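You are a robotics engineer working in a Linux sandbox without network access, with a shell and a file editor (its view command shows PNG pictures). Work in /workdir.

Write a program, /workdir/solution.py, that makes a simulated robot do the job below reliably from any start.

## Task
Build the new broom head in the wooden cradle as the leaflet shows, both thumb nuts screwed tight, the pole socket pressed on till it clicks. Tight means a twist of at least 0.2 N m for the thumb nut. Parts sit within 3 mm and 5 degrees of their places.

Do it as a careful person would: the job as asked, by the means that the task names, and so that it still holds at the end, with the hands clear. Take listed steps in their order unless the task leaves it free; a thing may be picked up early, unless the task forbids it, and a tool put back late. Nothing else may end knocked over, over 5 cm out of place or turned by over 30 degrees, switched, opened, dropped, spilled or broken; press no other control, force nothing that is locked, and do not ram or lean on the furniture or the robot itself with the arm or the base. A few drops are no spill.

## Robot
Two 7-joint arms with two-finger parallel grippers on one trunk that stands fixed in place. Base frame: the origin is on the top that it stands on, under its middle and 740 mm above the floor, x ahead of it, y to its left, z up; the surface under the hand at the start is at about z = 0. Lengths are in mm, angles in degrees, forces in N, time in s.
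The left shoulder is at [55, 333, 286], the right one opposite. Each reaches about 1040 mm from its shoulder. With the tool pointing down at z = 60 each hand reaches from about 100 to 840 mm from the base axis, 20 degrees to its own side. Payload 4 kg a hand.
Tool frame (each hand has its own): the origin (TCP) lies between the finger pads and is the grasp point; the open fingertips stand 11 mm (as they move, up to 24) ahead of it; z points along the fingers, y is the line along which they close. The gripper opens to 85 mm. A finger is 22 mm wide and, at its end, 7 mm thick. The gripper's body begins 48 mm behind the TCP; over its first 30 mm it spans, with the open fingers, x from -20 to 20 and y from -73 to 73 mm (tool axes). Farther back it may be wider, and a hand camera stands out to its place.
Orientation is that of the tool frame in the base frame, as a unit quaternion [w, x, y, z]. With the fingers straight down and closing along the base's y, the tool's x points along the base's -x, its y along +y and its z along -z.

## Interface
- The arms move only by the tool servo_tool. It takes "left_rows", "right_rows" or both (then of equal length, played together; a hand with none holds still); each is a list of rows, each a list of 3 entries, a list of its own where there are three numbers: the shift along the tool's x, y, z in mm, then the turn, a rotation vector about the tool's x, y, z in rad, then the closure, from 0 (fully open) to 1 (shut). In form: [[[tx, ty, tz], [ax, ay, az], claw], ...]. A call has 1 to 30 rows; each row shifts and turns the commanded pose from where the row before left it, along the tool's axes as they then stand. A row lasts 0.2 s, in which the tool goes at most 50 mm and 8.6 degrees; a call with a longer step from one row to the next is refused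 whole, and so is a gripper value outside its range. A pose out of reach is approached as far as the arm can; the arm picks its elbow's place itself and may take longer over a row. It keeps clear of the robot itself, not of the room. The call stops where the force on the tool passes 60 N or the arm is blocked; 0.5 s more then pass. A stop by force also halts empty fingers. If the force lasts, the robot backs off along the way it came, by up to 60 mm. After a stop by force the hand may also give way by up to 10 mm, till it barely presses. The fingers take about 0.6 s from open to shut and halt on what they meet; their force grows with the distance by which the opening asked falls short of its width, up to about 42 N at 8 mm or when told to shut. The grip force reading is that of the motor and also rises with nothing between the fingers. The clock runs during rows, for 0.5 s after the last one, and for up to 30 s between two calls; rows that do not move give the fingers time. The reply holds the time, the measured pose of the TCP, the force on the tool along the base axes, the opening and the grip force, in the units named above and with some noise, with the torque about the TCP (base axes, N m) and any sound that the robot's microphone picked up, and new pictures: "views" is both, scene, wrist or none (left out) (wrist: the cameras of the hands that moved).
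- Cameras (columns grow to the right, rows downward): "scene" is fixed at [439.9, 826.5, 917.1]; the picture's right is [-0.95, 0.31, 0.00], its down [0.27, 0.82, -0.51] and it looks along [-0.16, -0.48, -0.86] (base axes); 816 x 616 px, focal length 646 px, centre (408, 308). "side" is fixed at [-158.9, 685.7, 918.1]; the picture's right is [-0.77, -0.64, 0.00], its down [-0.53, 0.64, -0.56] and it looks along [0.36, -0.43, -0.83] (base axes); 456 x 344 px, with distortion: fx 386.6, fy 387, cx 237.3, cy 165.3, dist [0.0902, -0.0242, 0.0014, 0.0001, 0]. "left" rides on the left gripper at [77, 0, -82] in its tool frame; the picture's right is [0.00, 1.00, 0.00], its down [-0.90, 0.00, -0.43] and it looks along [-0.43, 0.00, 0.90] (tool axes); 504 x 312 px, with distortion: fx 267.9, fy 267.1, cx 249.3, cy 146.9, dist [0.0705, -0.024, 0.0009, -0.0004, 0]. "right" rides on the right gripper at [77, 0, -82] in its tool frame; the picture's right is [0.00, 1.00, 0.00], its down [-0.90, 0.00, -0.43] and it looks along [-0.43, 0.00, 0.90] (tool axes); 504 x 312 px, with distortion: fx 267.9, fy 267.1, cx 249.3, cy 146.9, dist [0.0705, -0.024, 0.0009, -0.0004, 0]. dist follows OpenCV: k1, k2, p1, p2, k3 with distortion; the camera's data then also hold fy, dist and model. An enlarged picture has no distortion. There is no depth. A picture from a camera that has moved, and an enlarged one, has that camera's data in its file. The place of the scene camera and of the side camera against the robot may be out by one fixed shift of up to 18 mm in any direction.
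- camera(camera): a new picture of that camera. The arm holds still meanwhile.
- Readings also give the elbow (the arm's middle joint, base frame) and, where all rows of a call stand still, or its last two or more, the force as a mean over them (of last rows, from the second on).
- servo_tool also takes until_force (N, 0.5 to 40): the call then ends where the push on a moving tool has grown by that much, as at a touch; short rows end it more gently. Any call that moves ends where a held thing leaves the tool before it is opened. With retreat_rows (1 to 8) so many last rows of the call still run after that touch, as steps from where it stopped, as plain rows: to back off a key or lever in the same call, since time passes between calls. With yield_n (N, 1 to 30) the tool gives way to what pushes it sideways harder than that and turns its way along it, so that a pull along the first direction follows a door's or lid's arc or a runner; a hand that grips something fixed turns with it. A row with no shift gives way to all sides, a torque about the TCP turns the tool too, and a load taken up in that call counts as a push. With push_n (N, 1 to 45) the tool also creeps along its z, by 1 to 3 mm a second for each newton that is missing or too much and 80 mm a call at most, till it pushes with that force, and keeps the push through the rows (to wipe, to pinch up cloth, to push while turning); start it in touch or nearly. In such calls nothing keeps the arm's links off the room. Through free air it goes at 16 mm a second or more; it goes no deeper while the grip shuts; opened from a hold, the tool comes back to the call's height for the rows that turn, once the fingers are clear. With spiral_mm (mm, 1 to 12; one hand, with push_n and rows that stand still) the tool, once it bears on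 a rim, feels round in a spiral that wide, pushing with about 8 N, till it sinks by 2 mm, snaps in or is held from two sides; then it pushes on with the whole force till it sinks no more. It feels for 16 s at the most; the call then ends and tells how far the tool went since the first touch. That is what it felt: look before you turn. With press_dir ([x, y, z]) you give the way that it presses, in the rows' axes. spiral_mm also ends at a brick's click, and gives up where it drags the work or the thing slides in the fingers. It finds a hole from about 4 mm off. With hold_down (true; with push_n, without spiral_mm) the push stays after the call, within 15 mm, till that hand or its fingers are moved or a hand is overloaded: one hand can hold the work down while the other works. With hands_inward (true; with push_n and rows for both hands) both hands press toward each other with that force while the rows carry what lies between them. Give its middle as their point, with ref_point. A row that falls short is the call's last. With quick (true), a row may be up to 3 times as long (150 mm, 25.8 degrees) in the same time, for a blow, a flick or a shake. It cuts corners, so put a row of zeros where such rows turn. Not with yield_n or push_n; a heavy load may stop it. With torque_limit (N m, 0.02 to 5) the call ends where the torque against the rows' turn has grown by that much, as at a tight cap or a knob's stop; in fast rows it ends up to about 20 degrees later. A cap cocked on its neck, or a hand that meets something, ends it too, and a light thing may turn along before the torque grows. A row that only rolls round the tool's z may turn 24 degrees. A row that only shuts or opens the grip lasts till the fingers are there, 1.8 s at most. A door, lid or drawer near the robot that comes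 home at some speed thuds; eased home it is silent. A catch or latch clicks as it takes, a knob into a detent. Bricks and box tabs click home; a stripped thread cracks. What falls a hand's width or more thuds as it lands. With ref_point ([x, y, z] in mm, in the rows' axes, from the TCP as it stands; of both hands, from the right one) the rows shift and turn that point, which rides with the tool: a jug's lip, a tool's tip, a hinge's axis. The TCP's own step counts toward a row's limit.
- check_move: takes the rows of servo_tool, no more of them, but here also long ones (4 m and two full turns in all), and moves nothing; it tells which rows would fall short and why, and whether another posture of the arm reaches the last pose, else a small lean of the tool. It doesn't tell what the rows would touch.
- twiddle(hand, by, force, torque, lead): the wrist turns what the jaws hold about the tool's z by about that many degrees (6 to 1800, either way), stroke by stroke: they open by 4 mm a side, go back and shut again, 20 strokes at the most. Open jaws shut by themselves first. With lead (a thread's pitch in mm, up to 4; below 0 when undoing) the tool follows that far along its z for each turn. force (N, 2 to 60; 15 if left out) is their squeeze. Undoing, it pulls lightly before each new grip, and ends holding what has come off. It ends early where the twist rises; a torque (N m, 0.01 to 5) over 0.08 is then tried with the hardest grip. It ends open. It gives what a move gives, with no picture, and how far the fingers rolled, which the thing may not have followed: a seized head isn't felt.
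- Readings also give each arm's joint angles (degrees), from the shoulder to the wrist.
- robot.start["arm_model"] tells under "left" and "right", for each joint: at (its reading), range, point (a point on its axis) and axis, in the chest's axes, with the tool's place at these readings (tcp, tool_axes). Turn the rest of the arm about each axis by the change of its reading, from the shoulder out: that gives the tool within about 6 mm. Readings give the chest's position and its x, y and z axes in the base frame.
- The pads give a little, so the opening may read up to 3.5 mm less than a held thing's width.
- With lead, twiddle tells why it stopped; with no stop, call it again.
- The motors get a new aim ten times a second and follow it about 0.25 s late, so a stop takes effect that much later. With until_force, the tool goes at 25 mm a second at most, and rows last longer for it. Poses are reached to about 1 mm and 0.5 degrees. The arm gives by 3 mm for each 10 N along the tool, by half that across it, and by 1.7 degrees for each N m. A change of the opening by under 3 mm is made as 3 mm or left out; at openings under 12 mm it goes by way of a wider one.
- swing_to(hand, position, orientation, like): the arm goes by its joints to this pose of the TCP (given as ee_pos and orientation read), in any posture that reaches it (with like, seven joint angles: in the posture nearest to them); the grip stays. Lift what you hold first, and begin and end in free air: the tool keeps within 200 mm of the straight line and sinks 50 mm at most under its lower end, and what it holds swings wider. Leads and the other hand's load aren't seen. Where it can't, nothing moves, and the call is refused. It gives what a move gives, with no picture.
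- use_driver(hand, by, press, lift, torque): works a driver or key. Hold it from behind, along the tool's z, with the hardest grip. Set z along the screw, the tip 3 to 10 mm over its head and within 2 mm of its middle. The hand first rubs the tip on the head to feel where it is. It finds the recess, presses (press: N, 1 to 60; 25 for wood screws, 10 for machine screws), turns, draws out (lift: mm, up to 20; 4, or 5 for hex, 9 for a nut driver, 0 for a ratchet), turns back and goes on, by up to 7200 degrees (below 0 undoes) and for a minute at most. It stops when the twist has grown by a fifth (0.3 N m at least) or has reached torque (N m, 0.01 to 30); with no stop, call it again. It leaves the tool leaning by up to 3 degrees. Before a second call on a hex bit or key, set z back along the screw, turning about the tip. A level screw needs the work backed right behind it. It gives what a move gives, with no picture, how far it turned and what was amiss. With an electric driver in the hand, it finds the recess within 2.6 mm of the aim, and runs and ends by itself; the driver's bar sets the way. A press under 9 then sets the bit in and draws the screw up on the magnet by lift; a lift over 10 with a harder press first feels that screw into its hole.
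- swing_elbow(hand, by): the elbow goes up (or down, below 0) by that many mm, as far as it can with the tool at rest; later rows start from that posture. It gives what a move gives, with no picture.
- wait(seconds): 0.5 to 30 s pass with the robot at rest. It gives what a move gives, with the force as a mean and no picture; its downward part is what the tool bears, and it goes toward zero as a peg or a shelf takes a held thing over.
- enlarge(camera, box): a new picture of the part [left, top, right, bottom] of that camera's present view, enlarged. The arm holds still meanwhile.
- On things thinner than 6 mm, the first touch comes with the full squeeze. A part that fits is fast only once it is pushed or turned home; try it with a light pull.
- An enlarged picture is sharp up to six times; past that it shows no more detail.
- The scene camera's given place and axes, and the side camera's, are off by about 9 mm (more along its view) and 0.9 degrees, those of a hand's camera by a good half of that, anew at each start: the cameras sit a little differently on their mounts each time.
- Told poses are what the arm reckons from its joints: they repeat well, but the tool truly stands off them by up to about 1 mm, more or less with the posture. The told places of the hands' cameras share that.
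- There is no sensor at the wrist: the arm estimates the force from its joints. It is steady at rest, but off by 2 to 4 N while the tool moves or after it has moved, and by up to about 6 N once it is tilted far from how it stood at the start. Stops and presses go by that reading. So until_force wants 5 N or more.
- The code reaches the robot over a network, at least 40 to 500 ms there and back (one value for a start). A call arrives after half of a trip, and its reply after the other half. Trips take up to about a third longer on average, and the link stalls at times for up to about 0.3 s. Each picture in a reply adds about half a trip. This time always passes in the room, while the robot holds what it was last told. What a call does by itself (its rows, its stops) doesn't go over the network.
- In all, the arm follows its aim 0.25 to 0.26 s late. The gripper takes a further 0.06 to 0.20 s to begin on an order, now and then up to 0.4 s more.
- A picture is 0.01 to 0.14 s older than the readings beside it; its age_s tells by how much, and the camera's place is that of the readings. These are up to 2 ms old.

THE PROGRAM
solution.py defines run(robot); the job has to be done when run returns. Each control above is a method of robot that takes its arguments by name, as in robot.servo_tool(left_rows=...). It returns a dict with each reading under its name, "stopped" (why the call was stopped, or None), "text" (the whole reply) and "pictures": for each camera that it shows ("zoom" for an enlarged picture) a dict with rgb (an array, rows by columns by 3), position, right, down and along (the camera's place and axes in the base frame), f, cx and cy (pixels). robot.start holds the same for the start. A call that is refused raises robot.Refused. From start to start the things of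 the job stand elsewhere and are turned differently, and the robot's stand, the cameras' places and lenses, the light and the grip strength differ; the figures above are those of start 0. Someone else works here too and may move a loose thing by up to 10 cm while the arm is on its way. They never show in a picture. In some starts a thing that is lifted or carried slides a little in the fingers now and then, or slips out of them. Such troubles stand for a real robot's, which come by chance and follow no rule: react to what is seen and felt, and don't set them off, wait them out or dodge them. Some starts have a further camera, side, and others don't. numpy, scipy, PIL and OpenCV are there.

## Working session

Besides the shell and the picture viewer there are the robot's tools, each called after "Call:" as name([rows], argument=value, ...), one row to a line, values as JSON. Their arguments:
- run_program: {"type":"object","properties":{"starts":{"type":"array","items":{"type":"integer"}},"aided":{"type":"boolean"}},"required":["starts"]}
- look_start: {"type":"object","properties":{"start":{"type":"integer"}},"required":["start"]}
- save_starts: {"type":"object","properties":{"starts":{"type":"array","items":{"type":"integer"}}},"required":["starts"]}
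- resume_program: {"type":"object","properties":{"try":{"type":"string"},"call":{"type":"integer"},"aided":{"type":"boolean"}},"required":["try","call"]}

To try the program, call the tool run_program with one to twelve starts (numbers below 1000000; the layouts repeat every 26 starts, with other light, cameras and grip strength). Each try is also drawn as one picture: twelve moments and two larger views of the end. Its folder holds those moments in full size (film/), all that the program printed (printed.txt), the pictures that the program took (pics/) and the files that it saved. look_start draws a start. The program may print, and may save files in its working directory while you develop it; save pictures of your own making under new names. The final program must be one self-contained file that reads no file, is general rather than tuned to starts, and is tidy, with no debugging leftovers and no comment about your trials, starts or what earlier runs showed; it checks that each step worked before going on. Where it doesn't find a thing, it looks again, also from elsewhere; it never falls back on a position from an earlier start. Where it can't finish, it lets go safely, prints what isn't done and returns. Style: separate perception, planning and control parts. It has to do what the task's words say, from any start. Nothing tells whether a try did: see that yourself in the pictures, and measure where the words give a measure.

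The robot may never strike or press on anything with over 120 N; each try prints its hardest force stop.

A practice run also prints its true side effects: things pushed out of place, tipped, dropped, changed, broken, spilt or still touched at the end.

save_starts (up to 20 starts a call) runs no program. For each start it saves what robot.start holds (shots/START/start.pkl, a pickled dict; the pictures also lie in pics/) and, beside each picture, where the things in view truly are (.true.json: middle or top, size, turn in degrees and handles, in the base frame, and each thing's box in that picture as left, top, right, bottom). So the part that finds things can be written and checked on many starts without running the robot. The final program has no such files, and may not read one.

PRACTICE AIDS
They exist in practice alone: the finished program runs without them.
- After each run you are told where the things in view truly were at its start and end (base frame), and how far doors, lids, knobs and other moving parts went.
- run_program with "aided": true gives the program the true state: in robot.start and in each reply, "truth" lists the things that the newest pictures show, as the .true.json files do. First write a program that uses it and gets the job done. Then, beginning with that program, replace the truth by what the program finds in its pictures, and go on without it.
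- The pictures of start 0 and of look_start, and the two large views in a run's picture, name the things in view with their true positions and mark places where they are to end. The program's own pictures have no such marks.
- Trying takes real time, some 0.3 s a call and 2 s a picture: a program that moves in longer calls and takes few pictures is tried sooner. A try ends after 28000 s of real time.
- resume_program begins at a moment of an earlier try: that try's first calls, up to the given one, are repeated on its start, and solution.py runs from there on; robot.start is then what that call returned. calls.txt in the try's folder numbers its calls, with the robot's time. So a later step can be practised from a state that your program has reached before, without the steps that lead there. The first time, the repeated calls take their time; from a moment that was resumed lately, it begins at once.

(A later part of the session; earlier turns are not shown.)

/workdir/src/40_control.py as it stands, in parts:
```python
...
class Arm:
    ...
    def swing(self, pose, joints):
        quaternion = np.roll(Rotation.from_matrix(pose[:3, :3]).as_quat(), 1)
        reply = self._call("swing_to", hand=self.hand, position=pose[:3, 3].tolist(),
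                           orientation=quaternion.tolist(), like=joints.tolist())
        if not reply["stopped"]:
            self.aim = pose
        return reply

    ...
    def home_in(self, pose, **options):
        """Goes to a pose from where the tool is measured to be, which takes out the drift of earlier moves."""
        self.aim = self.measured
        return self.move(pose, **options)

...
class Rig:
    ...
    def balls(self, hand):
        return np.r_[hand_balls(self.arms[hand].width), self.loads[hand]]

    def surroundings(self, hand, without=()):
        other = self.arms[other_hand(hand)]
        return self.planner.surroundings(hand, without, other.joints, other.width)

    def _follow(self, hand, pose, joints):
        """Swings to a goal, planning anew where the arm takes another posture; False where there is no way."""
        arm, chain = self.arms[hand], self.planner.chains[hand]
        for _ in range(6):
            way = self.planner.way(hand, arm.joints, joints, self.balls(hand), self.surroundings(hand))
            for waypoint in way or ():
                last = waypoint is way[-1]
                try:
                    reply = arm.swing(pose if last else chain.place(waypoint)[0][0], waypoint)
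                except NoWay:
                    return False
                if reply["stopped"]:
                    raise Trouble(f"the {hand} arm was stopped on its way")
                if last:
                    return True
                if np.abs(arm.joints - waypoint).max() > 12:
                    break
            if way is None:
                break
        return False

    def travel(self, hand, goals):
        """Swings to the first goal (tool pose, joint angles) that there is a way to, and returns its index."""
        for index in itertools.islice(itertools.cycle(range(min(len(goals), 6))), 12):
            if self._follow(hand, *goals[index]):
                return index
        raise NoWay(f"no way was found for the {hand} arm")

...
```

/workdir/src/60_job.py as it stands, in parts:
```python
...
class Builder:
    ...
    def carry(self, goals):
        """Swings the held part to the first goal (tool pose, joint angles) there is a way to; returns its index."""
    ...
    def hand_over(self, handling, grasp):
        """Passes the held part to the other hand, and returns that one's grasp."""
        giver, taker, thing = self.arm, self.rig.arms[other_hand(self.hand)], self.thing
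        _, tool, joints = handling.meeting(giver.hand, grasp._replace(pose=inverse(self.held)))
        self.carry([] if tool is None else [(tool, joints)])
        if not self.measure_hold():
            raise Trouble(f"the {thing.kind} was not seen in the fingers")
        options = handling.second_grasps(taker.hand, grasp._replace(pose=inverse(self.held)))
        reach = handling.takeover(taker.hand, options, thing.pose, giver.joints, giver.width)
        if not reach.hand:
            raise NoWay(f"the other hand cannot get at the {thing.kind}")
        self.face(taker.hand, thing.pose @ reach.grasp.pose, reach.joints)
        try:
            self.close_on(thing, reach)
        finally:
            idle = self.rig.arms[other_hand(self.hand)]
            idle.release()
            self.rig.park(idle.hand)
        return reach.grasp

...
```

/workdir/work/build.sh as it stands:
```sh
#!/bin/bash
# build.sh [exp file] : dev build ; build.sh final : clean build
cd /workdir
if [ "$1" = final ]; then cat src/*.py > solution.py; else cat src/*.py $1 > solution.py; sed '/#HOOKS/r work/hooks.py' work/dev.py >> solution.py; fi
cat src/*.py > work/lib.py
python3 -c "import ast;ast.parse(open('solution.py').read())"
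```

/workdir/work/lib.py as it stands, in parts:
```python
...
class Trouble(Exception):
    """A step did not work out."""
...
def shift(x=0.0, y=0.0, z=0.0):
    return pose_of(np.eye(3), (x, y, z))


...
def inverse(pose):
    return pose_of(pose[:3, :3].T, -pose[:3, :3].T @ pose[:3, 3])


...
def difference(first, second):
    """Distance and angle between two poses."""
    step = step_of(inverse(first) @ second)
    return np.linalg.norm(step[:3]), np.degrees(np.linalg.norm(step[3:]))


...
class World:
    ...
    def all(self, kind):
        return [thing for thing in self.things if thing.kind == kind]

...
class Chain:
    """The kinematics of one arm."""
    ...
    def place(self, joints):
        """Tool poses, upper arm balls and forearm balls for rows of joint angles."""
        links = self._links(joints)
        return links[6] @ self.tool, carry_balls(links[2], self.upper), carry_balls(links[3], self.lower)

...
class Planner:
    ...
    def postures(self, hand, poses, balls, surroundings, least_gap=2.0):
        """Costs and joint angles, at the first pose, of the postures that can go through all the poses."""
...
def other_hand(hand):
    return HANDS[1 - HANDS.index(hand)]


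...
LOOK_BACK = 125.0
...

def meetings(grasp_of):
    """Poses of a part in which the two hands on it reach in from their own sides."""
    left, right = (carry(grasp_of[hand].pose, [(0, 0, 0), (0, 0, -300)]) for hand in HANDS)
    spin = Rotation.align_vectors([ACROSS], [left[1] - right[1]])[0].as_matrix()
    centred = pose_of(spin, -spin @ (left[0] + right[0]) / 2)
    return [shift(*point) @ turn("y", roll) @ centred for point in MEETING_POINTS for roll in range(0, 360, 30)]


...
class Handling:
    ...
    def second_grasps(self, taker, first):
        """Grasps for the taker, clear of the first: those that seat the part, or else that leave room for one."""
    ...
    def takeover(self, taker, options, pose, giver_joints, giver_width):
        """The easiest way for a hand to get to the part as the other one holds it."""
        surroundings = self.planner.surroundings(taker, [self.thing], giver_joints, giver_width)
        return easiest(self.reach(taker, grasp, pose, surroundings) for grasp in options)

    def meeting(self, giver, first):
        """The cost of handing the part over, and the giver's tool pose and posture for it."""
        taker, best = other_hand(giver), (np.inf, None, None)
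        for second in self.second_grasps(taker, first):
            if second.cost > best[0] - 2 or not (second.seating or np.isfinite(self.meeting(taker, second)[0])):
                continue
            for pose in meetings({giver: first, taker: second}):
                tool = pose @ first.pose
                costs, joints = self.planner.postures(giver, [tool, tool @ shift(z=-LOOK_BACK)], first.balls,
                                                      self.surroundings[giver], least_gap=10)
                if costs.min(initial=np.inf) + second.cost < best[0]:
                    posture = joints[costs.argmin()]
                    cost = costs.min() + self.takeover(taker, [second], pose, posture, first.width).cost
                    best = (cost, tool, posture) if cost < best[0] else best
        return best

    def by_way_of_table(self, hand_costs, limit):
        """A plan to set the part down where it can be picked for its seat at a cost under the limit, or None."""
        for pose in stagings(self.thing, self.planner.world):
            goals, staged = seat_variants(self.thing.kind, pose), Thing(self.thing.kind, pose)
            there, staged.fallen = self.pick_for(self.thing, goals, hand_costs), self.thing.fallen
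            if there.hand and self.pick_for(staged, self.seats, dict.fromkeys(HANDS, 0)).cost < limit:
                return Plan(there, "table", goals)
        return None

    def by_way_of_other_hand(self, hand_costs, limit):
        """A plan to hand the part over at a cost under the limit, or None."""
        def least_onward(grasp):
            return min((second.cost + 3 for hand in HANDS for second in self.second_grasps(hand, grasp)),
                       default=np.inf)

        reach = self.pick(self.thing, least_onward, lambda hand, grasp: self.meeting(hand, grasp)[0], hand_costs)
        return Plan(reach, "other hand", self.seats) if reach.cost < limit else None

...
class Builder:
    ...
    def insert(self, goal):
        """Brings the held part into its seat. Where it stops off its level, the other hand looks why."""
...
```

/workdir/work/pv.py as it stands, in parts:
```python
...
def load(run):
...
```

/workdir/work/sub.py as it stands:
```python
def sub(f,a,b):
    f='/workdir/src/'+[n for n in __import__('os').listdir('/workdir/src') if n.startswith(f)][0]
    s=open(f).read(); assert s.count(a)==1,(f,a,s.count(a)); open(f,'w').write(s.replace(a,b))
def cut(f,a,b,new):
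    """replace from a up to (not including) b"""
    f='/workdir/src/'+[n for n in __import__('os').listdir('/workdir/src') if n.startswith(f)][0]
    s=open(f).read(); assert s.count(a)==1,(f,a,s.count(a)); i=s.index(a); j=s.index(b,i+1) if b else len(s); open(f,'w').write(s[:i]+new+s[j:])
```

```bash
cd /workdir; cat src/20*
```

```text
# ======================================================================================
# Perception
# ======================================================================================

TABLE_CHROMA = np.array([-0.095, -0.17])
# Each kind of thing is sought by its colour against a background, at one height, on a grid of some width.
LOOKS = {"leaflet": ("paper", "table", 3, 8), "carton": ("green", "table", 118, 6), "cradle": ("wood", "table", 7, 5),
         "frame": ("grey", "table", 11, 3), "strip": ("orange", "wood", 74, 3), "block": ("green", "wood", 74, 3),
         "cover": ("blue", "table", 25, 4), "nut": ("grey", "table", 13, 3), "socket": ("grey", "table", 15, 3)}


def ramp(values, zero, one):
    return np.clip((values - zero) / (one - zero), 0, 1)


class Camera:
    """What has been learnt of one hand camera: how it sits on its mount, and its colour cast."""

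    def __init__(self):
        self.correction = np.eye(4)
        self.table_pixels = np.zeros((0, 2))

    def learn_cast(self, rgb):
        light = np.log(cv2.blur(rgb.astype(np.float32), (5, 5))[::4, ::4].reshape(-1, 3) + 3)
        chroma = light[:, [0, 2]] - light[:, [1]]
        table = (light[:, 1] > 4) & (chroma < -0.04).all(1) & (chroma > -0.32).all(1)
        self.table_pixels = np.r_[self.table_pixels, chroma[table]]

    @property
    def gains(self):
        red, blue = np.exp(TABLE_CHROMA - np.median(self.table_pixels, axis=0))
        return np.array([red, 1, blue], np.float32)


class View:
    """A picture of a hand camera. The fingers and the given balls of the robot are masked out."""

    def __init__(self, picture, camera, tool, width, robot=()):
        self.camera = camera
        axes = Rotation.from_matrix(np.c_[picture["right"], picture["down"], picture["along"]])
        self.told = pose_of(axes.as_matrix(), picture["position"])
        self.tool = tool
        self.focal = np.array([picture["f"], picture.get("fy", picture["f"])])
        self.centre = np.array([picture["cx"], picture["cy"]])
        self.lens = picture.get("dist", np.zeros(5))
        raw = picture["rgb"].astype(np.float32)
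        self.image = cv2.GaussianBlur(raw, (0, 0), 0.7)
        self.grain = float(np.abs(raw - self.image).mean(-1)[::2, ::2].mean())
        self.size = np.array(raw.shape[1::-1])
        self.fingers = [carry(tool, solid.corners) for solid in finger_solids(width)]
        self.robot = robot
        self._colours, self._mask, self._masked_for = {}, None, None

    @property
    def pose(self):
        return self.told @ self.camera.correction

    @property
    def eye(self):
        return self.pose[:3, 3]

    def project(self, points):
        local = carry(inverse(self.pose), points)
        flat = np.clip(local[..., :2] / np.maximum(local[..., 2:], 5), -3, 3)
        x, y = flat[..., 0], flat[..., 1]
        k1, k2, p1, p2, _ = self.lens
        square = np.minimum(x * x + y * y, 1.6)
        scale = 1 + k1 * square + k2 * square ** 2
        bent = np.stack([x * scale + 2 * p1 * x * y + p2 * (square + 2 * x * x),
                         y * scale + 2 * p2 * x * y + p1 * (square + 2 * y * y)], -1)
        return np.where(local[..., 2:] > 5, bent * self.focal + self.centre, -9999.0)

    def sample(self, image, pixels, method=cv2.INTER_LINEAR):
        grid = (pixels - 0.5).astype(np.float32).reshape(len(pixels), -1, 2)
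        return cv2.remap(image, grid, None, method).reshape(pixels.shape[:-1] + image.shape[2:])

    def _blank(self, mask, bodies):
        for body in bodies:
            pixels = self.project(body)
            pixels = pixels[pixels[:, 0] > -9999]
            if len(pixels) > 2:
                cv2.fillConvexPoly(mask, cv2.convexHull(pixels.round().astype(np.int32)), 0)
        return mask

    def mask(self, screens=()):
        """One where the table is in free view, zero behind the robot and the screening things."""
        if self._masked_for is not self.camera.correction:
            self._masked_for = self.camera.correction
            around = unit(list(itertools.product((-1, 0, 1), repeat=3)))
            self._mask = self._blank(np.pad(np.ones(self.size[::-1] - 10, np.float32), 5),
                                     self.fingers + [ball[:3] + ball[3] * around for ball in self.robot])
        return self._blank(self._mask.copy(), [thing.corners for thing in screens])

    def colour(self, name):
        """How much each pixel is of the named colour, from zero to one."""
        if not self._colours:
            light = np.log(cv2.GaussianBlur(self.image, (0, 0), 0.7) * self.camera.gains + 4)
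            red, blue = light[..., 0] - light[..., 1], light[..., 2] - light[..., 1]
            bright = light[..., 1] - np.percentile(light[::4, ::4, 1], 80)
            greenish = (red * TABLE_CHROMA[0] + blue * TABLE_CHROMA[1]) / (TABLE_CHROMA @ TABLE_CHROMA)
            warm = 0.87 * red - 0.49 * blue
            self._colours = {
                "table": ramp(greenish, 0.2, 0.45) * ramp(greenish, 1.9, 1.5) * ramp(np.abs(warm), 0.05, 0.025),
                "grey": ramp(greenish, 0.6, 0.25) * ramp(np.abs(warm), 0.09, 0.05),
                "paper": ramp(np.hypot(red - 0.03, blue + 0.07), 0.06, 0.035) * ramp(bright, -1.0, -0.6),
                "blue": ramp(-warm, 0.0, 0.05) * ramp(greenish, 0.5, 0.2) * ramp(bright, -1.7, -1.2),
                "black": ramp(bright, -0.9, -1.3) * ramp(greenish, 0.7, 0.4) * ramp(np.abs(warm), 0.2, 0.12),
                "wood": ramp(warm, 0.11, 0.18) * ramp(warm, 0.58, 0.42),
                "orange": ramp(warm, 0.42, 0.58),
                "green": ramp(-red, 0.18, 0.28) * ramp(-blue, 0.05, 0.15)}
        return self._colours[name].astype(np.float32)

    def box_round(self, points, margin):
        """The box to enlarge so that it holds the points and a margin in mm."""
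        pixels = np.clip(self.project(points), 0, self.size)
        pad = margin * self.focal[0] / np.linalg.norm(points - self.eye, axis=1).min()
        size = self.size * np.clip(((np.ptp(pixels, axis=0) + 2 * pad) / self.size).max(), 1 / 5, 1)
        corner = np.clip((pixels.min(0) + pixels.max(0) - size) / 2, 0, self.size - size)
        return [int(value) for value in (*corner, *(corner + size))]


# ---- Seeking things by colour and outline

def colour_maps(views, colours, height, xs, ys, screens=()):
    """The share of each colour at each point of a level grid, over all the views."""
    grid = np.stack([*np.meshgrid(xs, ys), np.full((len(ys), len(xs)), float(height))], -1)
    totals, weight = np.zeros((len(colours), len(ys), len(xs))), 0.01
    for view in views:
        pixels = view.project(grid)
        share = view.sample(view.mask(screens), pixels) * 500 ** 2 / ((grid - view.eye) ** 2).sum(-1)
        totals += [share * view.sample(view.colour(colour), pixels) for colour in colours]
        weight = weight + share
    return (totals / weight).astype(np.float32)


def propose(kind, views, bounds, screens, count):
    """Likely resting poses of a kind of thing within bounds (x0, x1, y0, y1), with their colour scores."""
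    colour, background, height, cell = LOOKS[kind]
    shape, rest = SHAPES[kind], rest_pose(kind, 0, 0, 0)
    extent = np.linalg.norm(np.ptp(carry(rest, shape.corners)[:, :2], axis=0)) / 2
    half = int(extent / cell) + 4
    xs, ys = (np.arange(low - half * cell, high + (half + 1) * cell, cell) for low, high in (bounds[:2], bounds[2:]))
    own, behind = colour_maps(views, (colour, background), height, xs, ys, screens)
    offsets = np.arange(-half, half + 1) * cell
    grid = np.stack([*np.meshgrid(offsets, offsets), np.full((len(offsets),) * 2, float(height))], -1)
    inside = shape.distance(carry(inverse(rest), grid)) < 0
    around = (cv2.distanceTransform((~inside).astype(np.uint8), cv2.DIST_L2, 3) <= 3) & ~inside
    pattern = (inside / inside.sum() - around / around.sum()).astype(np.float32)
    headings = [0.0] if kind == "nut" else np.arange(0, 180, np.clip(np.degrees(1.5 * cell / extent), 3, 10))
    scores = []
    for heading in headings:
        turned = cv2.warpAffine(pattern, cv2.getRotationMatrix2D((half, half), -heading, 1), pattern.shape)
        scores.append(np.sqrt(np.maximum(cv2.matchTemplate(own, turned, cv2.TM_CCORR), 0)
                              * np.maximum(cv2.matchTemplate(behind, -turned, cv2.TM_CCORR), 0.1)))
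    scores = np.array(scores)
    best, found = scores.max(0), []
    for _ in range(count):
        row, column = np.unravel_index(best.argmax(), best.shape)
        heading = headings[scores[:, row, column].argmax()]
        found.append((float(best[row, column]), rest_pose(kind, xs[column + half], ys[row + half], heading)))
        cv2.circle(best, (int(column), int(row)), int(np.clip(extent, 20, 38) / cell), -1, -1)
    return found


def table_extent(views):
    """How far to the back, left and right the table top has been seen."""
    xs, ys = np.arange(100, 900, 5.0), np.arange(-1100, 1100, 5.0)
    table = (colour_maps(views, ["table"], 0, xs, ys)[0] > 0.7).astype(np.uint8)
    table = cv2.morphologyEx(table, cv2.MORPH_OPEN, np.ones((7, 7), np.uint8))
    rows, columns = np.flatnonzero(table.sum(1) > 20), np.flatnonzero(table.sum(0) > 12)
    return (xs[columns[-1]], ys[rows[-1]], ys[rows[0]]) if len(rows) and len(columns) else (0, 0, 0)


# ---- Fitting models to edges

class Edges:
    """The visible edge points of a thing in one view, each with the picture's contrast across it."""

    STEP = 0.5

    def __init__(self, view, thing, others, reach):
        shape, eye = thing.shape, carry(inverse(thing.pose), view.eye)
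        points = carry(thing.pose, shape.points)
        pixels = view.project(points)
        seen, outline = shape.facing(eye)
        seen &= view.sample(view.mask(), pixels) > 0.99
        chosen = np.flatnonzero(seen)
        for body in [thing, *others]:
            back = inverse(body.pose)
            chosen = chosen[~body.shape.hides(carry(back, points[chosen]), carry(back, view.eye))]
        chosen = chosen[np.unique(pixels[chosen] // 2 @ (1, 1000), return_index=True)[1]]
        self.points, self.outline, pixels = points[chosen], outline[chosen], pixels[chosen]
        tangents = unit(view.project(self.points + 0.1 * shape.tangents[chosen] @ thing.pose[:3, :3].T) - pixels)
        normals = tangents[:, ::-1] * (-1, 1)
        self.pixels, self.normals = pixels, normals
        self.slopes = np.stack([((view.project(self.points + 0.1 * axis) - pixels) * normals).sum(1) / 0.1
                                for axis in np.eye(3)], 1)
        self.scale = view.focal[0] / np.linalg.norm(thing.middle - view.eye)
        count = int((reach * self.scale + 4) / self.STEP)
        self.offsets = np.arange(-count, count + 1) * self.STEP
        self.slope = self.contrast = np.zeros((0, len(self.offsets)))
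        if len(pixels):
            across = np.arange(-count - 2, count + 3) * self.STEP
            spots = (pixels[:, None, None] + across[:, None, None] * normals[:, None, None]
                     + np.array([-1.2, 0, 1.2])[:, None] * tangents[:, None, None])
            colours = view.sample(view.image, spots, cv2.INTER_CUBIC).mean(2)
            self.slope = np.linalg.norm(colours[:, 4:] - colours[:, :-4], axis=-1)
            ratio = self.slope / (1.5 + view.grain + 0.06 * colours[:, 2:-2].mean(-1))
            self.contrast = ratio ** 2 / (1 + ratio ** 2)
        left, right = np.roll(self.slope, 1, 1), np.roll(self.slope, -1, 1)
        self.peaks = self.contrast * ((self.slope > left) & (self.slope >= right))
        self.peaks[:, [0, -1]] = 0
        self.places = self.offsets + self.STEP / 2 * (left - right) / np.minimum(left + right - 2 * self.slope, -1e-6)

    def jacobian(self, pivot):
        """How far each point moves across its edge, in pixels, for small motions in the pivot's axes."""
        return np.c_[self.slopes @ pivot[:3, :3], np.cross(self.points - pivot[:3, 3], self.slopes) @ pivot[:3, :3]]

    def agreement(self, expected, blur):
        """The summed contrast for each row of expected offsets."""
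        if not len(self.points):
            return np.zeros(len(expected))
        spread = np.exp(-0.5 * ((self.offsets[:, None] - self.offsets) / blur) ** 2)
        soft = np.minimum(self.peaks @ spread, 1) * np.where(self.outline, 1, 0.6)[:, None]
        index = np.clip(((expected - self.offsets[0]) / self.STEP).round().astype(int), 0, len(self.offsets) - 1)
        return soft[np.arange(len(soft)), index].sum(1)

    def nearest(self, expected, window):
        """The offset and the weight of the picture's edge that is nearest to each expected offset."""
        merit = self.peaks * np.exp(-0.5 * ((self.offsets - expected[:, None]) / window) ** 2)
        rows, best = np.arange(len(merit)), merit.argmax(1)
        return np.where(merit[rows, best] > 0, self.places[rows, best], 0), merit[rows, best]


def in_sight(thing, eye, others, balls):
    """The share of the upper half of a thing that neither other things nor the balls hide from an eye."""
    points = carry(thing.pose, thing.shape.points)
    points = points[points[:, 2] >= np.median(points[:, 2])][::3]
    rays, to_balls = unit(eye - points), balls[:, :3] - points[:, None]
    along = np.clip(np.einsum("pbk,pk->pb", to_balls, rays), 0, np.linalg.norm(eye - thing.middle))
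    free = (np.linalg.norm(to_balls - along[..., None] * rays[:, None], axis=-1) > balls[:, 3]).all(1)
    for body in others:
        back = inverse(body.pose)
        free &= ~body.shape.hides(carry(back, points), carry(back, eye))
    return free.mean()


def sweep(edge_sets, pivot, spread):
    """The motion, on a grid within the six spreads, that lays the edges best on those of the pictures."""
    jacobians = [edges.jacobian(pivot) for edges in edge_sets]
    effect = spread * np.sqrt((np.concatenate(jacobians) ** 2).mean(0))
    cell = 0.7
    while np.prod(2 * np.round(effect / cell) + 1) > 6000:
        cell *= 1.1
    steps = np.array(list(itertools.product(*(np.arange(-n, n + 1) / max(n, 1) for n in np.round(effect / cell)))))
    score = sum(edges.agreement((steps * spread) @ jacobian.T, max(0.8, 0.7 * cell))
                for edges, jacobian in zip(edge_sets, jacobians))
    return steps[(score * (1 - 0.02 * (steps ** 2).sum(1))).argmax()] * spread


def settle(edge_sets, jacobians, expected, spread, so_far):
    """Robust least squares for a motion, with the whole motion so far held within the spread."""
    jacobian, expected = np.concatenate(jacobians), list(expected)
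    prior = 1 / np.maximum(spread, 1e-6) ** 2
    for window in (1.6, 1.3, 1.0, 0.8, 0.8):
        found = [edges.nearest(each, window) for edges, each in zip(edge_sets, expected)]
        offsets, weights = (np.concatenate(column) for column in zip(*found))
        weighted = jacobian.T * weights
        step = np.linalg.solve(weighted @ jacobian + np.diag(prior), weighted @ offsets - prior * so_far)
        expected = [each @ step for each in jacobians]
    return step


def fit(thing, views, spread, others=(), pivot=None, inner=False):
    """Moves a thing onto its edges in the views and returns the share of its outline that is borne out.

    The spread gives three shifts in mm and three turns in degrees, in the pivot's axes or else the base's.
    With inner, the share is that of all its visible edges.
    """
    pivot = shift(*thing.middle) if pivot is None else pivot
    spread = np.r_[spread[:3], np.radians(spread[3:])]
    radius = np.linalg.norm(thing.shape.high - thing.shape.low) / 2
    total = np.zeros(6)
    for narrowing in (1, 0.3, 0):
        reach = narrowing * (1.3 * spread[:3].max() + radius * spread[3:].max())
        edge_sets = [Edges(view, thing, others, reach) for view in views]
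        edge_sets = [edges for edges in edge_sets if len(edges.points) > 5]
        if not edge_sets:
            return 0.0
        jacobians = [edges.jacobian(pivot) for edges in edge_sets]
        step = sweep(edge_sets, pivot, spread * narrowing) if narrowing else np.zeros(6)
        step = settle(edge_sets, jacobians, [each @ step for each in jacobians], spread, total)
        thing.pose = pivot @ motion(step) @ inverse(pivot) @ thing.pose
        pivot, total = pivot @ shift(*step[:3]), total + step
    weights = [edges.nearest(jacobian @ step, max(1.0, 0.5 * edges.scale))[1][edges.outline | inner]
               for edges, jacobian in zip(edge_sets, jacobians)]
    return float(np.concatenate(weights).sum() / (sum(map(len, weights)) + 5))


def refine(thing, views, spread, others=(), pivot=None):
    """A copy of a thing, fitted close to where it was thought to be, or farther off where that is clearly better."""
    near, far = Thing(thing.kind, thing.pose), Thing(thing.kind, thing.pose)
    near.score = fit(near, views, np.minimum(spread, 1.5), others, pivot)
    far.score = fit(far, views, spread, others, pivot)
    return far if far.score > near.score + 0.04 else near


def calibrate(views, target, others):
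    """Corrects a camera's mount, and the pose of a fixed target, from views of it at several turns of the hand.

    Returns the share of the target's outline that the views then bear out.
    """
    camera = views[0].camera
    spread = np.array([6, 6, 6, 0.015, 0.015, 0.015, 50, 50, 0.02, 1e-5, 1e-5, 0.2])
    for reach in (12.0, 6.0, 3.0, 0.0, 0.0):
        pivot = shift(*target.middle)
        edge_sets, jacobians, expected = [], [], []
        for view in views:
            alone = Thing(target.kind, target.pose)
            if reach:
                fit(alone, [view], reach * np.array([1, 1, 0.7, 0.04, 0.04, 0.2]), others,
                    pose_of(view.pose[:3, :3], target.middle))
            edges = Edges(view, target, others, 2 * reach)
            edge_sets.append(edges)
            jacobians.append(np.c_[-edges.jacobian(view.pose), edges.jacobian(pivot)])
            moved = view.project(carry(alone.pose @ inverse(target.pose), edges.points))
            expected.append(((moved - edges.pixels) * edges.normals).sum(1))
        step = settle(edge_sets, jacobians, expected, spread, np.r_[step_of(camera.correction), np.zeros(6)])
        camera.correction = camera.correction @ motion(step[:6])
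        target.pose = pivot @ motion(step[6:]) @ inverse(pivot) @ target.pose
    return fit(target, views, np.zeros(6), others)


# ---- Telling what stands where

LEAST_SCORE = {"leaflet": 0.10, "carton": 0.10, "cradle": 0.12, "frame": 0.12, "strip": 0.09, "block": 0.09,
               "cover": 0.12, "nut": 0.12, "socket": 0.14}
ON_TABLE = {"leaflet": [45, 45, 0, 0, 0, 3], "carton": [25, 25, 0, 0, 0, 4], "nut": [6, 6, 0, 0, 0, 0],
            "socket": [6, 6, 0, 0, 0, 8], "block": [6, 6, 0, 0, 0, 6]}


def overlap(first, second):
    return (np.linalg.norm(first.middle - second.middle) < 20
            or second.shape.distance(carry(inverse(second.pose), first.middle)) < 3)


def identify(kind, views, bounds, known, count=1):
    """Up to count things of a kind within the bounds, the surest first; none lies in a known thing."""
    screens = [thing for thing in known if kind in ("nut", "socket") or thing.kind in ("leaflet", "carton")]
    rated = []
    for colour_score, pose in propose(kind, views, bounds, screens, count + 4):
        thing = Thing(kind, pose)
        if colour_score > 0.1:
            thing.score = colour_score * fit(thing, views, ON_TABLE.get(kind, [8, 8, 0, 0, 0, 3]), known)
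            rated.append(thing)
    found = []
    for thing in sorted(rated, key=lambda thing: -thing.score):
        if thing.score > LEAST_SCORE[kind] and not any(overlap(thing, other) for other in [*known, *found]):
            found.append(thing)
    return found[:count]


def holder_of(kind, parts, views):
    """The holder in which these parts stand."""
    x, y, _ = np.mean([part.middle for part in parts], 0)
    holder = Thing(kind, pose_of(parts[0].pose[:3, :3], (x, y, 0)))
    full = kind == "strip holder" or len(parts) == 4
    fit(holder, views, [6, 6, 0, 0, 0, 2] if full else [52, 30, 0, 0, 0, 2], parts, holder.pose)
    return holder
```

```bash
cd /workdir; ls runs | tail -5; cat work/dev.py; cat work/hooks.py; cat work/nn.py work/sub.py
```

```text
015_start2
016_start7
017_start7
018_start7
019_start9

# ---- dev wrapper
import pickle, time
np.set_printoptions(precision=1, suppress=True, linewidth=200)
LOG = []; STATES = {}; VERBOSE = globals().get('VERBOSE', 0); RESUME = globals().get('RESUME'); B = []; NOTE = open('notes.txt', 'w')
KINDS = {'slotted frame':'frame','bristle block':'block','squeegee strip':'strip','head cover':'cover','thumb nut':'nut','pole socket':'socket'}
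def note(*a):
    print(f'[{len(LOG)-1}]', *a, file=NOTE, flush=True)
def _state():
    b = B[0]; w = b.world
    return dict(things=[(t.kind, t.pose.copy(), t.seated) for t in w.things], extra=[dict(examined=t.examined, fallen=t.fallen, origins=list(t.origins)) for t in w.things], room=(w.left, w.right, w.back, w.floor), hand=b.hand,
                cams={h: (c.correction.copy(), np.median(c.table_pixels, axis=0)[None] if len(c.table_pixels) else c.table_pixels) for h, c in b.scout.cameras.items()},
                arms={h: (a.aim.copy(), a.closure) for h, a in b.rig.arms.items()})
class Rec:
    def __init__(s, r):
        s.r = r; s.start = r.start; s.Refused = r.Refused; s.t0 = time.time()
        if RESUME:
            L, S = pickle.load(open(f'/workdir/runs/{RESUME[0]}/log.pkl', 'rb')); LOG.extend(L[:RESUME[1] + 1]); STATES.update({k: v for k, v in S.items() if k <= RESUME[1]})
            s.start = dict(L[0][2])
            for n, k, o in LOG[1:]: s.start.update({a: b for a, b in o.items() if a != 'pictures'})
            s.state = S.get(RESUME[1] + 1) or S[RESUME[1]]
        else: LOG.append(('start', {}, r.start))
    def __getattr__(s, n):
        def f(**k):
            st = _state() if B else None
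            try: o = getattr(s.r, n)(**k)
            except s.Refused as e:
                note('   REFUSED', n, {a: np.round(b, 2) for a, b in k.items() if a in ('position', 'like')}, e); raise
            STATES[len(LOG)] = st; LOG.append((n, k, o))
            if 'clock' in o:
                h = k.get('hand', 'left' if 'left_rows' in k else 'right')
                extra = [l for l in o['text'].split('\n') if not l.startswith(('left', 'right', 'clock', 'chest', 'stops so', 'stopped'))]
                odd = o['stopped'] and 'as much as was asked' not in o['stopped'] and 'it sank and' not in o['stopped']; extra = [e for e in extra if 'since the first' not in e]
                if VERBOSE or odd or extra:
                    note(f"   {o['clock']:.0f}s/{time.time()-s.t0:.0f} {n[:5]} {h[0]}", o[h + '_ee_pos'], 'w', o[h + '_gripper_width'], 'j7', o[h + '_joint angles'][6], 'F%s M%s' % (o[h + '_ft_force'], o[h + '_moment']),
                      {a: b for a, b in k.items() if a in ('until_force', 'push_n', 'spiral_mm')} or '', (o['stopped'] or '')[:160], *extra)
            return o
        return f
def _wrap(cls, name, show):
    if not hasattr(cls, name): return
    f = getattr(cls, name)
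    def g(self, *a, **k):
        pre = show(self, a, None, None)
        try: r = f(self, *a, **k)
        except Trouble as e: note(name, 'TROUBLE', e); raise
        note(name, show(self, a, r, pre)); return r
    setattr(cls, name, g)
def _st(T): return (step_of(T) * [1, 1, 1, 57.3, 57.3, 57.3]).round(1)
def _true(t):
    for n, k, o in LOG[:-4:-1]:
        c = [(np.array(x['centre']) - t.middle, x) for x in o.get('truth', []) if KINDS.get(x['name']) == t.kind]
        if c:
            d, x = min(c, key=lambda e: np.linalg.norm(e[0]))
            return f' TRUE-EST {d}' + (f" tilt {x.get('tilt')}/{np.degrees(np.arccos(np.clip(t.pose[2, 2], -1, 1))):.0f}" if t.fallen else '')
    return ''
_init = Builder.__init__
def _binit(s, robot):
    _init(s, robot); B.append(s)
    if RESUME:
        st = robot.state; s.hand = st['hand']; w = s.world; w.left, w.right, w.back, w.floor = st['room']
        for k, p, seated in st['things']: w.things.append(Thing(k, p)); w.things[-1].seated = seated
        for t, e in zip(w.things, st.get('extra', [])): vars(t).update(e)
        for h in HANDS:
            s.scout.cameras[h].correction, s.scout.cameras[h].table_pixels = st['cams'][h]
            s.rig.arms[h].aim, s.rig.arms[h].closure = st['arms'][h]
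        s.scout.survey = lambda: None
        if not globals().get('LOST'):
            for k in SEATS:
                for t in w.loose(k): s.note_seat(t)
Builder.__init__ = _binit
#HOOKS
_run = run
def run(robot):
    try: _run(Rec(robot))
    finally: STATES[len(LOG)] = _state(); pickle.dump((LOG, STATES), open('log.pkl', 'wb'))
def _s_inspect(s, a, r, pre):
    t = a[1]
    if pre is None: return t.pose.copy()
    return f'{t.kind} {a[0][0]} {r} sup {t.score:.2f} mid {t.middle} moved {_st(inverse(pre) @ t.pose)}' + _true(t)
def _s_touch(s, a, r, pre):
    return 1 if pre is None else f'err {s.measured[:3,3]-a[0][:3,3]} F {s.readings[s.hand+"_ft_force"]}'
for _n in ('inspect', 'line_up', 'examine', 'tell_ends', 'watch'): _wrap(Scout, _n, _s_inspect)
_wrap(Arm, 'touch_down', _s_touch)
_wrap(Scout, 'take_stock', lambda s, a, r, pre: 1 if pre is None else f'missing {r} ' + ' '.join(f'{t.kind[:2]}{t.score:.2f}' for t in s.world.things))
_wrap(Builder, 'pick', lambda s, a, r, pre: 1 if pre is None else f'{a[0].hand} cost {a[0].cost:.1f} tilt {slant(s.arm.aim[:3,2]):.0f} w {s.arm.width} t {s.arm.readings["clock"]:.0f}')
_wrap(Builder, 'bring', lambda s, a, r, pre: 1 if pre is None else f'----- seated {s.thing.seated} h {s.thing.off_level(s.seat(*a)):.1f} real {time.time()-s.rig.robot.t0:.0f}')
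_wrap(Builder, 'fasten', lambda s, a, r, pre: 1 if pre is None else f'----- {r} h {s.thing.off_level(raised(s.seat(s.thing.kind, a[0]), -HOME_TRAVEL[s.thing.kind])):.1f}')
_wrap(Builder, 'let_go', lambda s, a, r, pre: 1)
def _verbose(cls, name):
    f = getattr(cls, name)
    def g(*a, **k):
        global VERBOSE
        v = VERBOSE; VERBOSE = 1
        try: return f(*a, **k)
        finally: VERBOSE = v
    setattr(cls, name, g)
if globals().get('TALK'): _verbose(Builder, 'press'); _verbose(Builder, 'tighten')
if globals().get('SKIP_NUTS'):
    _fasten = Builder.fasten; Builder.fasten = lambda s, p: s.thing.kind == 'nut' or _fasten(s, p)
_wrap(Arm, 'feel_round', lambda s, a, r, pre: s.measured if pre is None else f'{s.measured[:3,3]-pre[:3,3]}')
if globals().get('WATCH'):
    _lower = Builder.lower
    def _lw(s, goal, feel):
        h = _lower(s, goal, feel)
        if feel and s.thing.kind in WATCH and not getattr(s.thing, 'w', 0): s.thing.w = 1; return 99
        return h
    Builder.lower = _lw
_wrap(Scout, 'make_sure', lambda s, a, r, pre: a[0].middle if pre is None else f'{pre} -> ' + (f'{r.score:.2f} {r.middle}' + _true(r) if r else 'None'))
_wrap(Scout, 'find_fallen', lambda s, a, r, pre: 1 if pre is None else f'{a[1]} {bool(r)}')
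_wrap(Handling, 'plan', lambda s, a, r, pre: time.time() if pre is None else f'{r.route} {r.reach.hand} {r.reach.cost:.1f} w{r.reach.grasp and r.reach.grasp.width} {time.time() - pre:.0f}s' if s.thing.fallen or r.route != 'seat' else '')
_wrap(Builder, 'hand_over', lambda s, a, r, pre: 1 if pre is None else f'{s.hand} w {s.arm.width} t {s.arm.readings["clock"]:.0f}')
if globals().get('LOST'):
    _bring = Builder.bring; _L = [LOST]
    def _br(s, kind, place):
        if _L:
            _L.pop(); s.thing = min(s.world.loose(kind), key=lambda t: np.linalg.norm(t.middle - s.arm.measured[:3, 3])); s.thing.origins.append(s.thing.pose)
            raise Dropped(s.arm.measured[:3, 3] if LOST == 1 else np.array(LOST))
        return _bring(s, kind, place)
    Builder.bring = _br
if globals().get('DROP'):
    _carry = Builder.carry
    def _ca(s, goals):
        todo = DROP.get(s.thing.kind)
        frac = todo.pop(0) if todo and not s.thing.fallen else None
        if frac is None: return _carry(s, goals)
        frac, lean = frac if isinstance(frac, tuple) else (frac, 0)
        joints = s.arm.joints + frac * (goals[0][1] - s.arm.joints); chain = s.rig.planner.chains[s.hand]
        _carry(s, s.rig.ranked(s.hand, [raised(chain.place(joints)[0][0], dz) @ turn('x', lean) for dz in (20, 60)], 10)[:2])
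        s.arm.grip(85); s.arm.move(s.arm.aim, rest=4); note('DROPPED at', s.arm.measured[:3, 3])
        raise Dropped(s.arm.measured[:3, 3])
    Builder.carry = _ca
if globals().get('STOP_AFTER'):
    _inst = Builder.install
    def _in(s, kind, place):
        if kind == STOP_AFTER: raise SystemExit('stop')
        _inst(s, kind, place)
    Builder.install = _in
if globals().get('MAX_TROUBLES'):
    _lg = Builder.let_go; _N = []
    def _lg2(s):
        _N.append(1)
        if len(_N) > MAX_TROUBLES: raise SystemExit('too many troubles')
        _lg(s)
    Builder.let_go = _lg2
_wrap(Builder, 'reseat', lambda s, a, r, pre: 1 if pre is None else 'done')
_wrap(Builder, 'recover', lambda s, a, r, pre: 1 if pre is None else '')
_build = Builder.build
def _bu(s):
    try: _build(s)
    except Exception:
        import traceback; note('EXC', traceback.format_exc()[-900:]); raise
Builder.build = _bu
"""compact notes"""
import sys,re
for r in sys.argv[1:]:
    print('==',r); out=''
    for l in open(f'/workdir/runs/{r}/notes.txt'):
        l=l.strip(); m=re.match(r'\[(\d+)\] +(\w+) ?(.*)',l)
        if not m: print(l); continue
        i,w,rest=m.groups(); te=re.search(r'TRUE-EST \[(.*)\]',rest); e=''
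        if te:
            v=[float(x) for x in te[1].split()]; e='e%.1f'%max(map(abs,v)) if max(map(abs,v))<1.95 else 'E'+str(v).replace(' ','')
        if 'TROUBLE' in rest: out+=f' [{i}]{w} {rest}' if w!='bring' or rest not in out else ''
        elif w in('inspect','line_up','examine','tell_ends','watch'):
            p=rest.split(); out+=f" {w[:2]}{'' if p[2]!='False' else '!'}{p[4][1:]}{e}"
        elif w=='touch_down': out+=' td'+re.search(r'err \[(.*?)\]',rest)[1].split()[2]
        elif w=='feel_round': out+=' ~'
        elif w=='pick': p=rest.split(); out+=f' pick[{i}]{p[0][0]}{p[4]}'
        elif w in('bring','fasten'): out+=' '+rest.replace('----- ','').replace('seated ','').replace('real ','r')+'\n'
        elif w=='take_stock': out+=f' ts[{i}]'+(rest if 'missing []' not in rest else '')+('\n' if int(i)<60 else '')
        elif w in('plan','recover') and not rest: pass
        elif w=='let_go': out+=' letgo'
        else: out+=' {'+l[:230]+'}'
    print(out)
def sub(f,a,b):
    f='/workdir/src/'+[n for n in __import__('os').listdir('/workdir/src') if n.startswith(f)][0]
    s=open(f).read(); assert s.count(a)==1,(f,a,s.count(a)); open(f,'w').write(s.replace(a,b))
def cut(f,a,b,new):
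    """replace from a up to (not including) b"""
    f='/workdir/src/'+[n for n in __import__('os').listdir('/workdir/src') if n.startswith(f)][0]
    s=open(f).read(); assert s.count(a)==1,(f,a,s.count(a)); i=s.index(a); j=s.index(b,i+1) if b else len(s); open(f,'w').write(s[:i]+new+s[j:])
```

```bash
cd /workdir; R=$(ls -d runs/019*); ls $R; grep -n -i "refus" $R/calls.txt | head; grep -n "REFUSED" $R/notes.txt | head -3 | cut -c1-900
```

```text
calls.txt
film
film.png
log.pkl
notes.txt
pics
printed.txt
solution.py
106:[435]    REFUSED swing_to {'position': array([400. , 149.6, 330.5]), 'like': array([ -4.1,   8.1,   0. , 108.2, -43.4,  73.1, -69.1])} it found no way there; nothing moved
107:[435]    REFUSED swing_to {'position': array([400. , 149.6, 330.5]), 'like': array([ -4.1,   8.1,   0. , 108.2, -43.4,  73.1, -69.1])} it found no way there; nothing moved
108:[435]    REFUSED swing_to {'position': array([400. , 149.6, 330.5]), 'like': array([ -4.1,   8.1,   0. , 108.2, -43.4,  73.1, -69.1])} it found no way there; nothing moved
```

```bash
cd /workdir; grep -h REFUSED runs/*/notes.txt | cut -c1-200 | sort | uniq -c | sort -rn | head -20; cat > /tmp/r.py <<'E'
import sys,pickle; sys.path.insert(0,'/workdir/work')
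from lib import *
np.set_printoptions(precision=1, suppress=True, linewidth=200)
L,S=pickle.load(open('/workdir/runs/019_start9/log.pkl','rb'))
st=L[0][2]; ch=Chain(st,'left')
for n,k,o in L[430:437]:
    if 'clock' in o: print(n,o['left_joint angles'],o['right_joint angles'],o['left_ee_pos'],o['right_ee_pos'])
a=np.array([17,46.4,-27.9,92.1,27.2,48.2,123.9]); b=np.array([-4.1,8.1,0,108.2,-43.4,73.1,-69.1])
P=ch.place(np.linspace(a,b,11))[0]
for p in P: print(p[:3,3], p[:3,2].round(2)*100)
print(ch.limits)
# all swings: max change per joint and the turn of the tool
import glob
rows=[]
for f in sorted(glob.glob('/workdir/runs/01[4-9]*/log.pkl')):
    L,S=pickle.load(open(f,'rb')); last=dict(L[0][2])
    for n,k,o in L[1:]:
        if n=='swing_to':
            h=k['hand']; d=np.array(o[h+'_joint angles'])-last[h+'_joint angles']
            q0,q1=(Rotation.from_quat(np.roll(x[h+'_orientation'],-1)) for x in (last,o))
            rows.append([*np.abs(d),np.degrees((q0.inv()*q1).magnitude()),last[h+'_ee_pos'][2],last[h+'_gripper_width']])
        if 'clock' in o: last.update(o)
rows=np.array(rows); print(len(rows),rows.max(0)); print(rows[rows[:,6]>170])
E
python3 /tmp/r.py
```

```text
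     12 [777]    REFUSED swing_to {'position': array([400. , 149.3, 330.6]), 'like': array([ -4. ,   8.1,   0. , 108.2, -43.3,  73. , -69.3])} it found no way there; nothing moved
     12 [732]    REFUSED swing_to {'position': array([400. , 149.6, 330.2]), 'like': array([ -3.9,   8. ,   0. , 108.1, -43.1,  72.9, -69.5])} it found no way there; nothing moved
     12 [690]    REFUSED swing_to {'position': array([400. , 149.4, 330.3]), 'like': array([ -4.1,   8.1,   0. , 108.3, -43.4,  73. , -69.1])} it found no way there; nothing moved
     12 [648]    REFUSED swing_to {'position': array([400. , 149.6, 330.3]), 'like': array([ -4. ,   8.1,   0. , 108.2, -43.2,  73. , -69.3])} it found no way there; nothing moved
     12 [606]    REFUSED swing_to {'position': array([400. , 149.1, 329.9]), 'like': array([ -3.2,   7.8,   0. , 107.8, -42.2,  72.6, -70.7])} it found no way there; nothing moved
     12 [563]    REFUSED swing_to {'position': array([400. , 149.3, 330.7]), 'like': array([ -4. ,   8.1,   0. , 108.2, -43.3,  73. , -69.3])} it found no way there; nothing moved
     12 [520]    REFUSED swing_to {'position': array([400. , 149.5, 330.4]), 'like': array([ -4. ,   8.1,   0. , 108.2, -43.3,  73. , -69.3])} it found no way there; nothing moved
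     12 [478]    REFUSED swing_to {'position': array([400. , 149.3, 330.1]), 'like': array([ -4. ,   8.1,   0. , 108.3, -43.4,  73. , -69.2])} it found no way there; nothing moved
     12 [435]    REFUSED swing_to {'position': array([400. , 149.6, 330.5]), 'like': array([ -4.1,   8.1,   0. , 108.2, -43.4,  73.1, -69.1])} it found no way there; nothing moved
servo_tool [17.1, 46.1, -27.6, 92.0, 26.6, 48.5, 124.5] [-0.1, -25.0, -0.3, 74.9, 0.3, 60.1, -0.5] [480.1, 48.8, 64.4] [413.6, -328.1, 763.4]
servo_tool [17.5, 47.4, -26.9, 92.6, 27.4, 46.7, 123.8] [-0.1, -25.0, -0.3, 74.9, 0.3, 60.1, -0.5] [480.2, 48.8, 49.5] [413.6, -328.1, 763.4]
servo_tool [18.5, 50.3, -25.4, 93.4, 29.2, 42.9, 122.3] [-0.1, -25.0, -0.3, 74.9, 0.3, 60.1, -0.5] [479.6, 48.4, 18.6] [413.6, -328.0, 763.4]
servo_tool [18.5, 50.3, -25.4, 93.4, 29.2, 43.1, 122.2] [-0.1, -25.0, -0.3, 74.9, 0.3, 60.1, -0.5] [479.8, 48.5, 19.9] [413.6, -328.0, 763.4]
servo_tool [17.2, 47.0, -27.5, 92.4, 27.5, 47.4, 123.6] [-0.1, -25.0, -0.3, 74.9, 0.3, 60.1, -0.5] [480.2, 48.8, 54.9] [413.6, -328.1, 763.4]
servo_tool [17.0, 46.4, -27.9, 92.1, 27.2, 48.2, 123.9] [-0.1, -25.0, -0.3, 74.9, 0.3, 60.1, -0.5] [480.4, 48.2, 61.8] [413.6, -328.1, 763.4]
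servo_tool [15.9, 43.6, -29.8, 90.2, 25.4, 53.3, 125.5] [-0.1, -25.0, -0.3, 74.9, 0.3, 60.1, -0.5] [479.7, 48.7, 96.3] [413.6, -328.0, 763.4]
[480.6  48.4  62.1] [   0.   -0. -100.]
[471.8  80.6  83.4] [  -4.    0. -100.]
[460.1 107.2 105.3] [  -9.   -1. -100.]
[446.9 127.7 128. ] [-14.  -5. -99.]
[433.5 142.3 151.5] [-17. -10. -98.]
[421.1 151.4 176.2] [-19. -18. -97.]
[410.8 155.7 202.3] [-19. -27. -94.]
[403.4 156.2 230.3] [-18. -36. -91.]
[399.3 154.4 260.8] [-14. -47. -87.]
[398.4 151.6 294.1] [ -8. -57. -82.]
[400.3 149.3 330.8] [ -0. -66. -75.]
[[-175.  175.]
 [-126.  126.]
 [-175.  175.]
 [   2.  145.]
 [-175.  175.]
 [-117.  117.]
 [-175.  175.]]
1183 [141.8  77.1  91.6  88.7  84.1  96.  230.6 180.  864.5  85.3]
[[ 20.6  27.2   2.8  34.4  22.9  41.3 199.5 169.4 119.2  85.3]
 [ 24.9   1.6  61.5   0.6  47.2  11.3 230.2  92.5 160.3  85.1]
 [ 24.7   1.3  60.8   0.8  46.6  11.7 230.4  92.7 159.6  85.1]
 [ 24.5   1.1  60.9   0.8  46.7  11.7 230.6  92.5 160.4  85.1]
 [ 31.3  35.4  32.4  26.5  14.4  24.9 178.6 174.8 148.9  85.1]
 [ 44.7  33.3  33.7  16.4  11.1  13.5 184.5 176.1 152.5  85.1]
 [ 24.5   1.4  60.8   0.8  46.7  11.5 230.   92.7 160.4  85.1]
 [ 24.5   1.4  60.8   0.8  46.7  11.5 230.   92.7 160.4  85.1]
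 [ 24.5   1.4  60.8   0.8  46.7  11.5 230.   92.7 160.4  85.1]]
```

```bash
cd /workdir; cat > /tmp/e.py <<'E'
import sys; sys.path.insert(0,'/workdir/work')
from sub import *
cut('40','    def _follow(self, hand, pose, joints):','    def travel(self','''    def _swing(self, hand, pose, joints):
        """Follows a straight joint path, in shorter and shorter pieces where the arm refuses it as a whole."""
        arm = self.arms[hand]
        try:
            reply = arm.swing(pose, joints)
        except NoWay:
            if np.abs(joints - arm.joints).max() > 20:
                middle = (arm.joints + joints) / 2
                self._swing(hand, self.planner.chains[hand].place(middle)[0][0], middle)
                return np.abs(arm.joints - middle).max() < 12 and self._swing(hand, pose, joints)
            reply = arm.home_in(pose)
            if difference(arm.measured, pose)[0] > 8:
                arm.aim = arm.measured
                raise
        if reply["stopped"]:
            raise Trouble(f"the {hand} arm was stopped on its way")
        return True

    def _follow(self, hand, pose, joints):
        """Swings to a goal, planning anew where the arm takes another posture; False where there is no way."""
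        arm, chain = self.arms[hand], self.planner.chains[hand]
        for _ in range(6):
            way = self.planner.way(hand, arm.joints, joints, self.balls(hand), self.surroundings(hand))
            if way is None:
                break
            try:
                if all(self._swing(hand, chain.place(waypoint)[0][0], waypoint)
                       and np.abs(arm.joints - waypoint).max() < 12 for waypoint in way[:-1]):
                    if self._swing(hand, pose, joints):
                        return True
            except NoWay:
                break
        return False

''')
cut('35','    def meeting(self, giver, first):','    def by_way_of_table','''    def meetings(self, giver, first):
        """Ways to hand the part over, the easiest first: the cost, and the giver's tool pose and posture."""
        taker, found = other_hand(giver), [(np.inf, None, None)]
        for second in self.second_grasps(taker, first):
            if second.cost > found[0][0] - 2 or not (second.seating or np.isfinite(self.meetings(taker, second)[0][0])):
                continue
            for pose in meeting_poses({giver: first, taker: second}):
                tool = pose @ first.pose
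                costs, joints = self.planner.postures(giver, [tool, tool @ shift(z=-LOOK_BACK)], first.balls,
                                                      self.surroundings[giver], least_gap=10)
                if costs.min(initial=np.inf) + second.cost < found[0][0]:
                    posture = joints[costs.argmin()]
                    cost = costs.min() + self.takeover(taker, [second], pose, posture, first.width).cost
                    found = sorted([*found, (cost, tool, posture)], key=lambda way: way[0])
        return found

''')
sub('35','def meetings(grasp_of):','def meeting_poses(grasp_of):')
sub('35','lambda hand, grasp: self.meeting(hand, grasp)[0], hand_costs)','lambda hand, grasp: self.meetings(hand, grasp)[0][0], hand_costs)')
sub('60','''        _, tool, joints = handling.meeting(giver.hand, grasp._replace(pose=inverse(self.held)))
        self.carry([] if tool is None else [(tool, joints)])
''','''        ways = handling.meetings(giver.hand, grasp._replace(pose=inverse(self.held)))
        self.carry([(tool, joints) for cost, tool, joints in ways if np.isfinite(cost)])
''')
E
python3 /tmp/e.py; grep -n "meeting" src/*.py work/fp.py | cut -c1-160
```

```text
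src/35_grasps.py:60:    """How far the fingertips can go on from a pose without meeting the table, the thing or what it lies on."""
src/35_grasps.py:181:def meeting_poses(grasp_of):
src/35_grasps.py:267:    def meetings(self, giver, first):
src/35_grasps.py:271:            if second.cost > found[0][0] - 2 or not (second.seating or np.isfinite(self.meetings(taker, second)[0][0])):
src/35_grasps.py:273:            for pose in meeting_poses({giver: first, taker: second}):
src/35_grasps.py:298:        reach = self.pick(self.thing, least_onward, lambda hand, grasp: self.meetings(hand, grasp)[0][0], hand_costs)
src/60_job.py:119:        ways = handling.meetings(giver.hand, grasp._replace(pose=inverse(self.held)))
work/fp.py:31:                            c,tool,j=H.meeting(h,g)
```

```bash
cd /workdir; sed -i 's/c,tool,j=H.meeting(h,g)/c,tool,j=H.meetings(h,g)[0]/' work/fp.py; cat > work/exp0.py <<'E'
SKIP_NUTS = 1
MAX_TROUBLES = 10
DROP = dict(block=[None, 0.75], cover=[(0.4, 35)], nut=[0.5, (0.4, 20)], socket=[0.5])
E
work/build.sh work/exp0.py
```

```text
(no output)
```

Call:
run_program(starts=[10], aided=true)

```text
start 10: the program crashed; ended at 1764 s after 899 calls; force stops 0; side effects: none; picture: runs/020_start10/film.png
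truly, at the start (base frame, mm): slotted frame middle [423.0, 206.0, 25.0], turned 84.0 degrees; bristle block middle [303.0, 538.0, 50.0], turned -100.0 degrees; bristle block middle [358.0, 529.0, 50.0], turned -100.0 degrees; bristle block middle [286.0, 440.0, 50.0], turned -100.0 degrees; bristle block middle [341.0, 430.0, 50.0], turned -100.0 degrees; squeegee strip middle [431.0, 503.0, 50.0], turned -91.0 degrees; head cover middle [123.0, -77.0, 23.0], turned 90.0 degrees; thumb nut middle [315.0, -231.0, 8.0], turned 34.0 degrees; thumb nut middle [440.0, -7.0, 8.0], turned 46.0 degrees; pole socket middle [524.0, -136.0, 15.0], turned 69.0 degrees; bristle holder middle [322.0, 484.0, 18.0], turned -100.0 degrees; strip holder middle [430.0, 503.0, 15.0], turned -91.0 degrees; leaflet middle [588.0, 235.0, 133.0], turned -87.0 degrees
truly, at the end (base frame, mm): slotted frame middle [299.0, 209.0, 99.0], turned 90.0 degrees; bristle block middle [282.0, 254.0, 64.0], turned 90.0 degrees; bristle block middle [315.0, 162.0, 64.0], turned -90.0 degrees; bristle block middle [283.0, 163.0, 64.0], turned 90.0 degrees; bristle block middle [315.0, 254.0, 64.0], turned -90.0 degrees; squeegee strip middle [299.0, 208.0, 64.0], turned -90.0 degrees; head cover middle [298.0, 209.0, 109.0], turned 90.0 degrees; thumb nut middle [720.0, -126.0, 12.0], turned -174.0 degrees; thumb nut middle [299.0, 107.0, 126.0], turned 128.0 degrees; pole socket middle [524.0, -136.0, 15.0], turned 69.0 degrees; bristle holder middle [322.0, 484.0, 18.0], turned -100.0 degrees; strip holder middle [430.0, 503.0, 15.0], turned -91.0 degrees
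too many troubles
```

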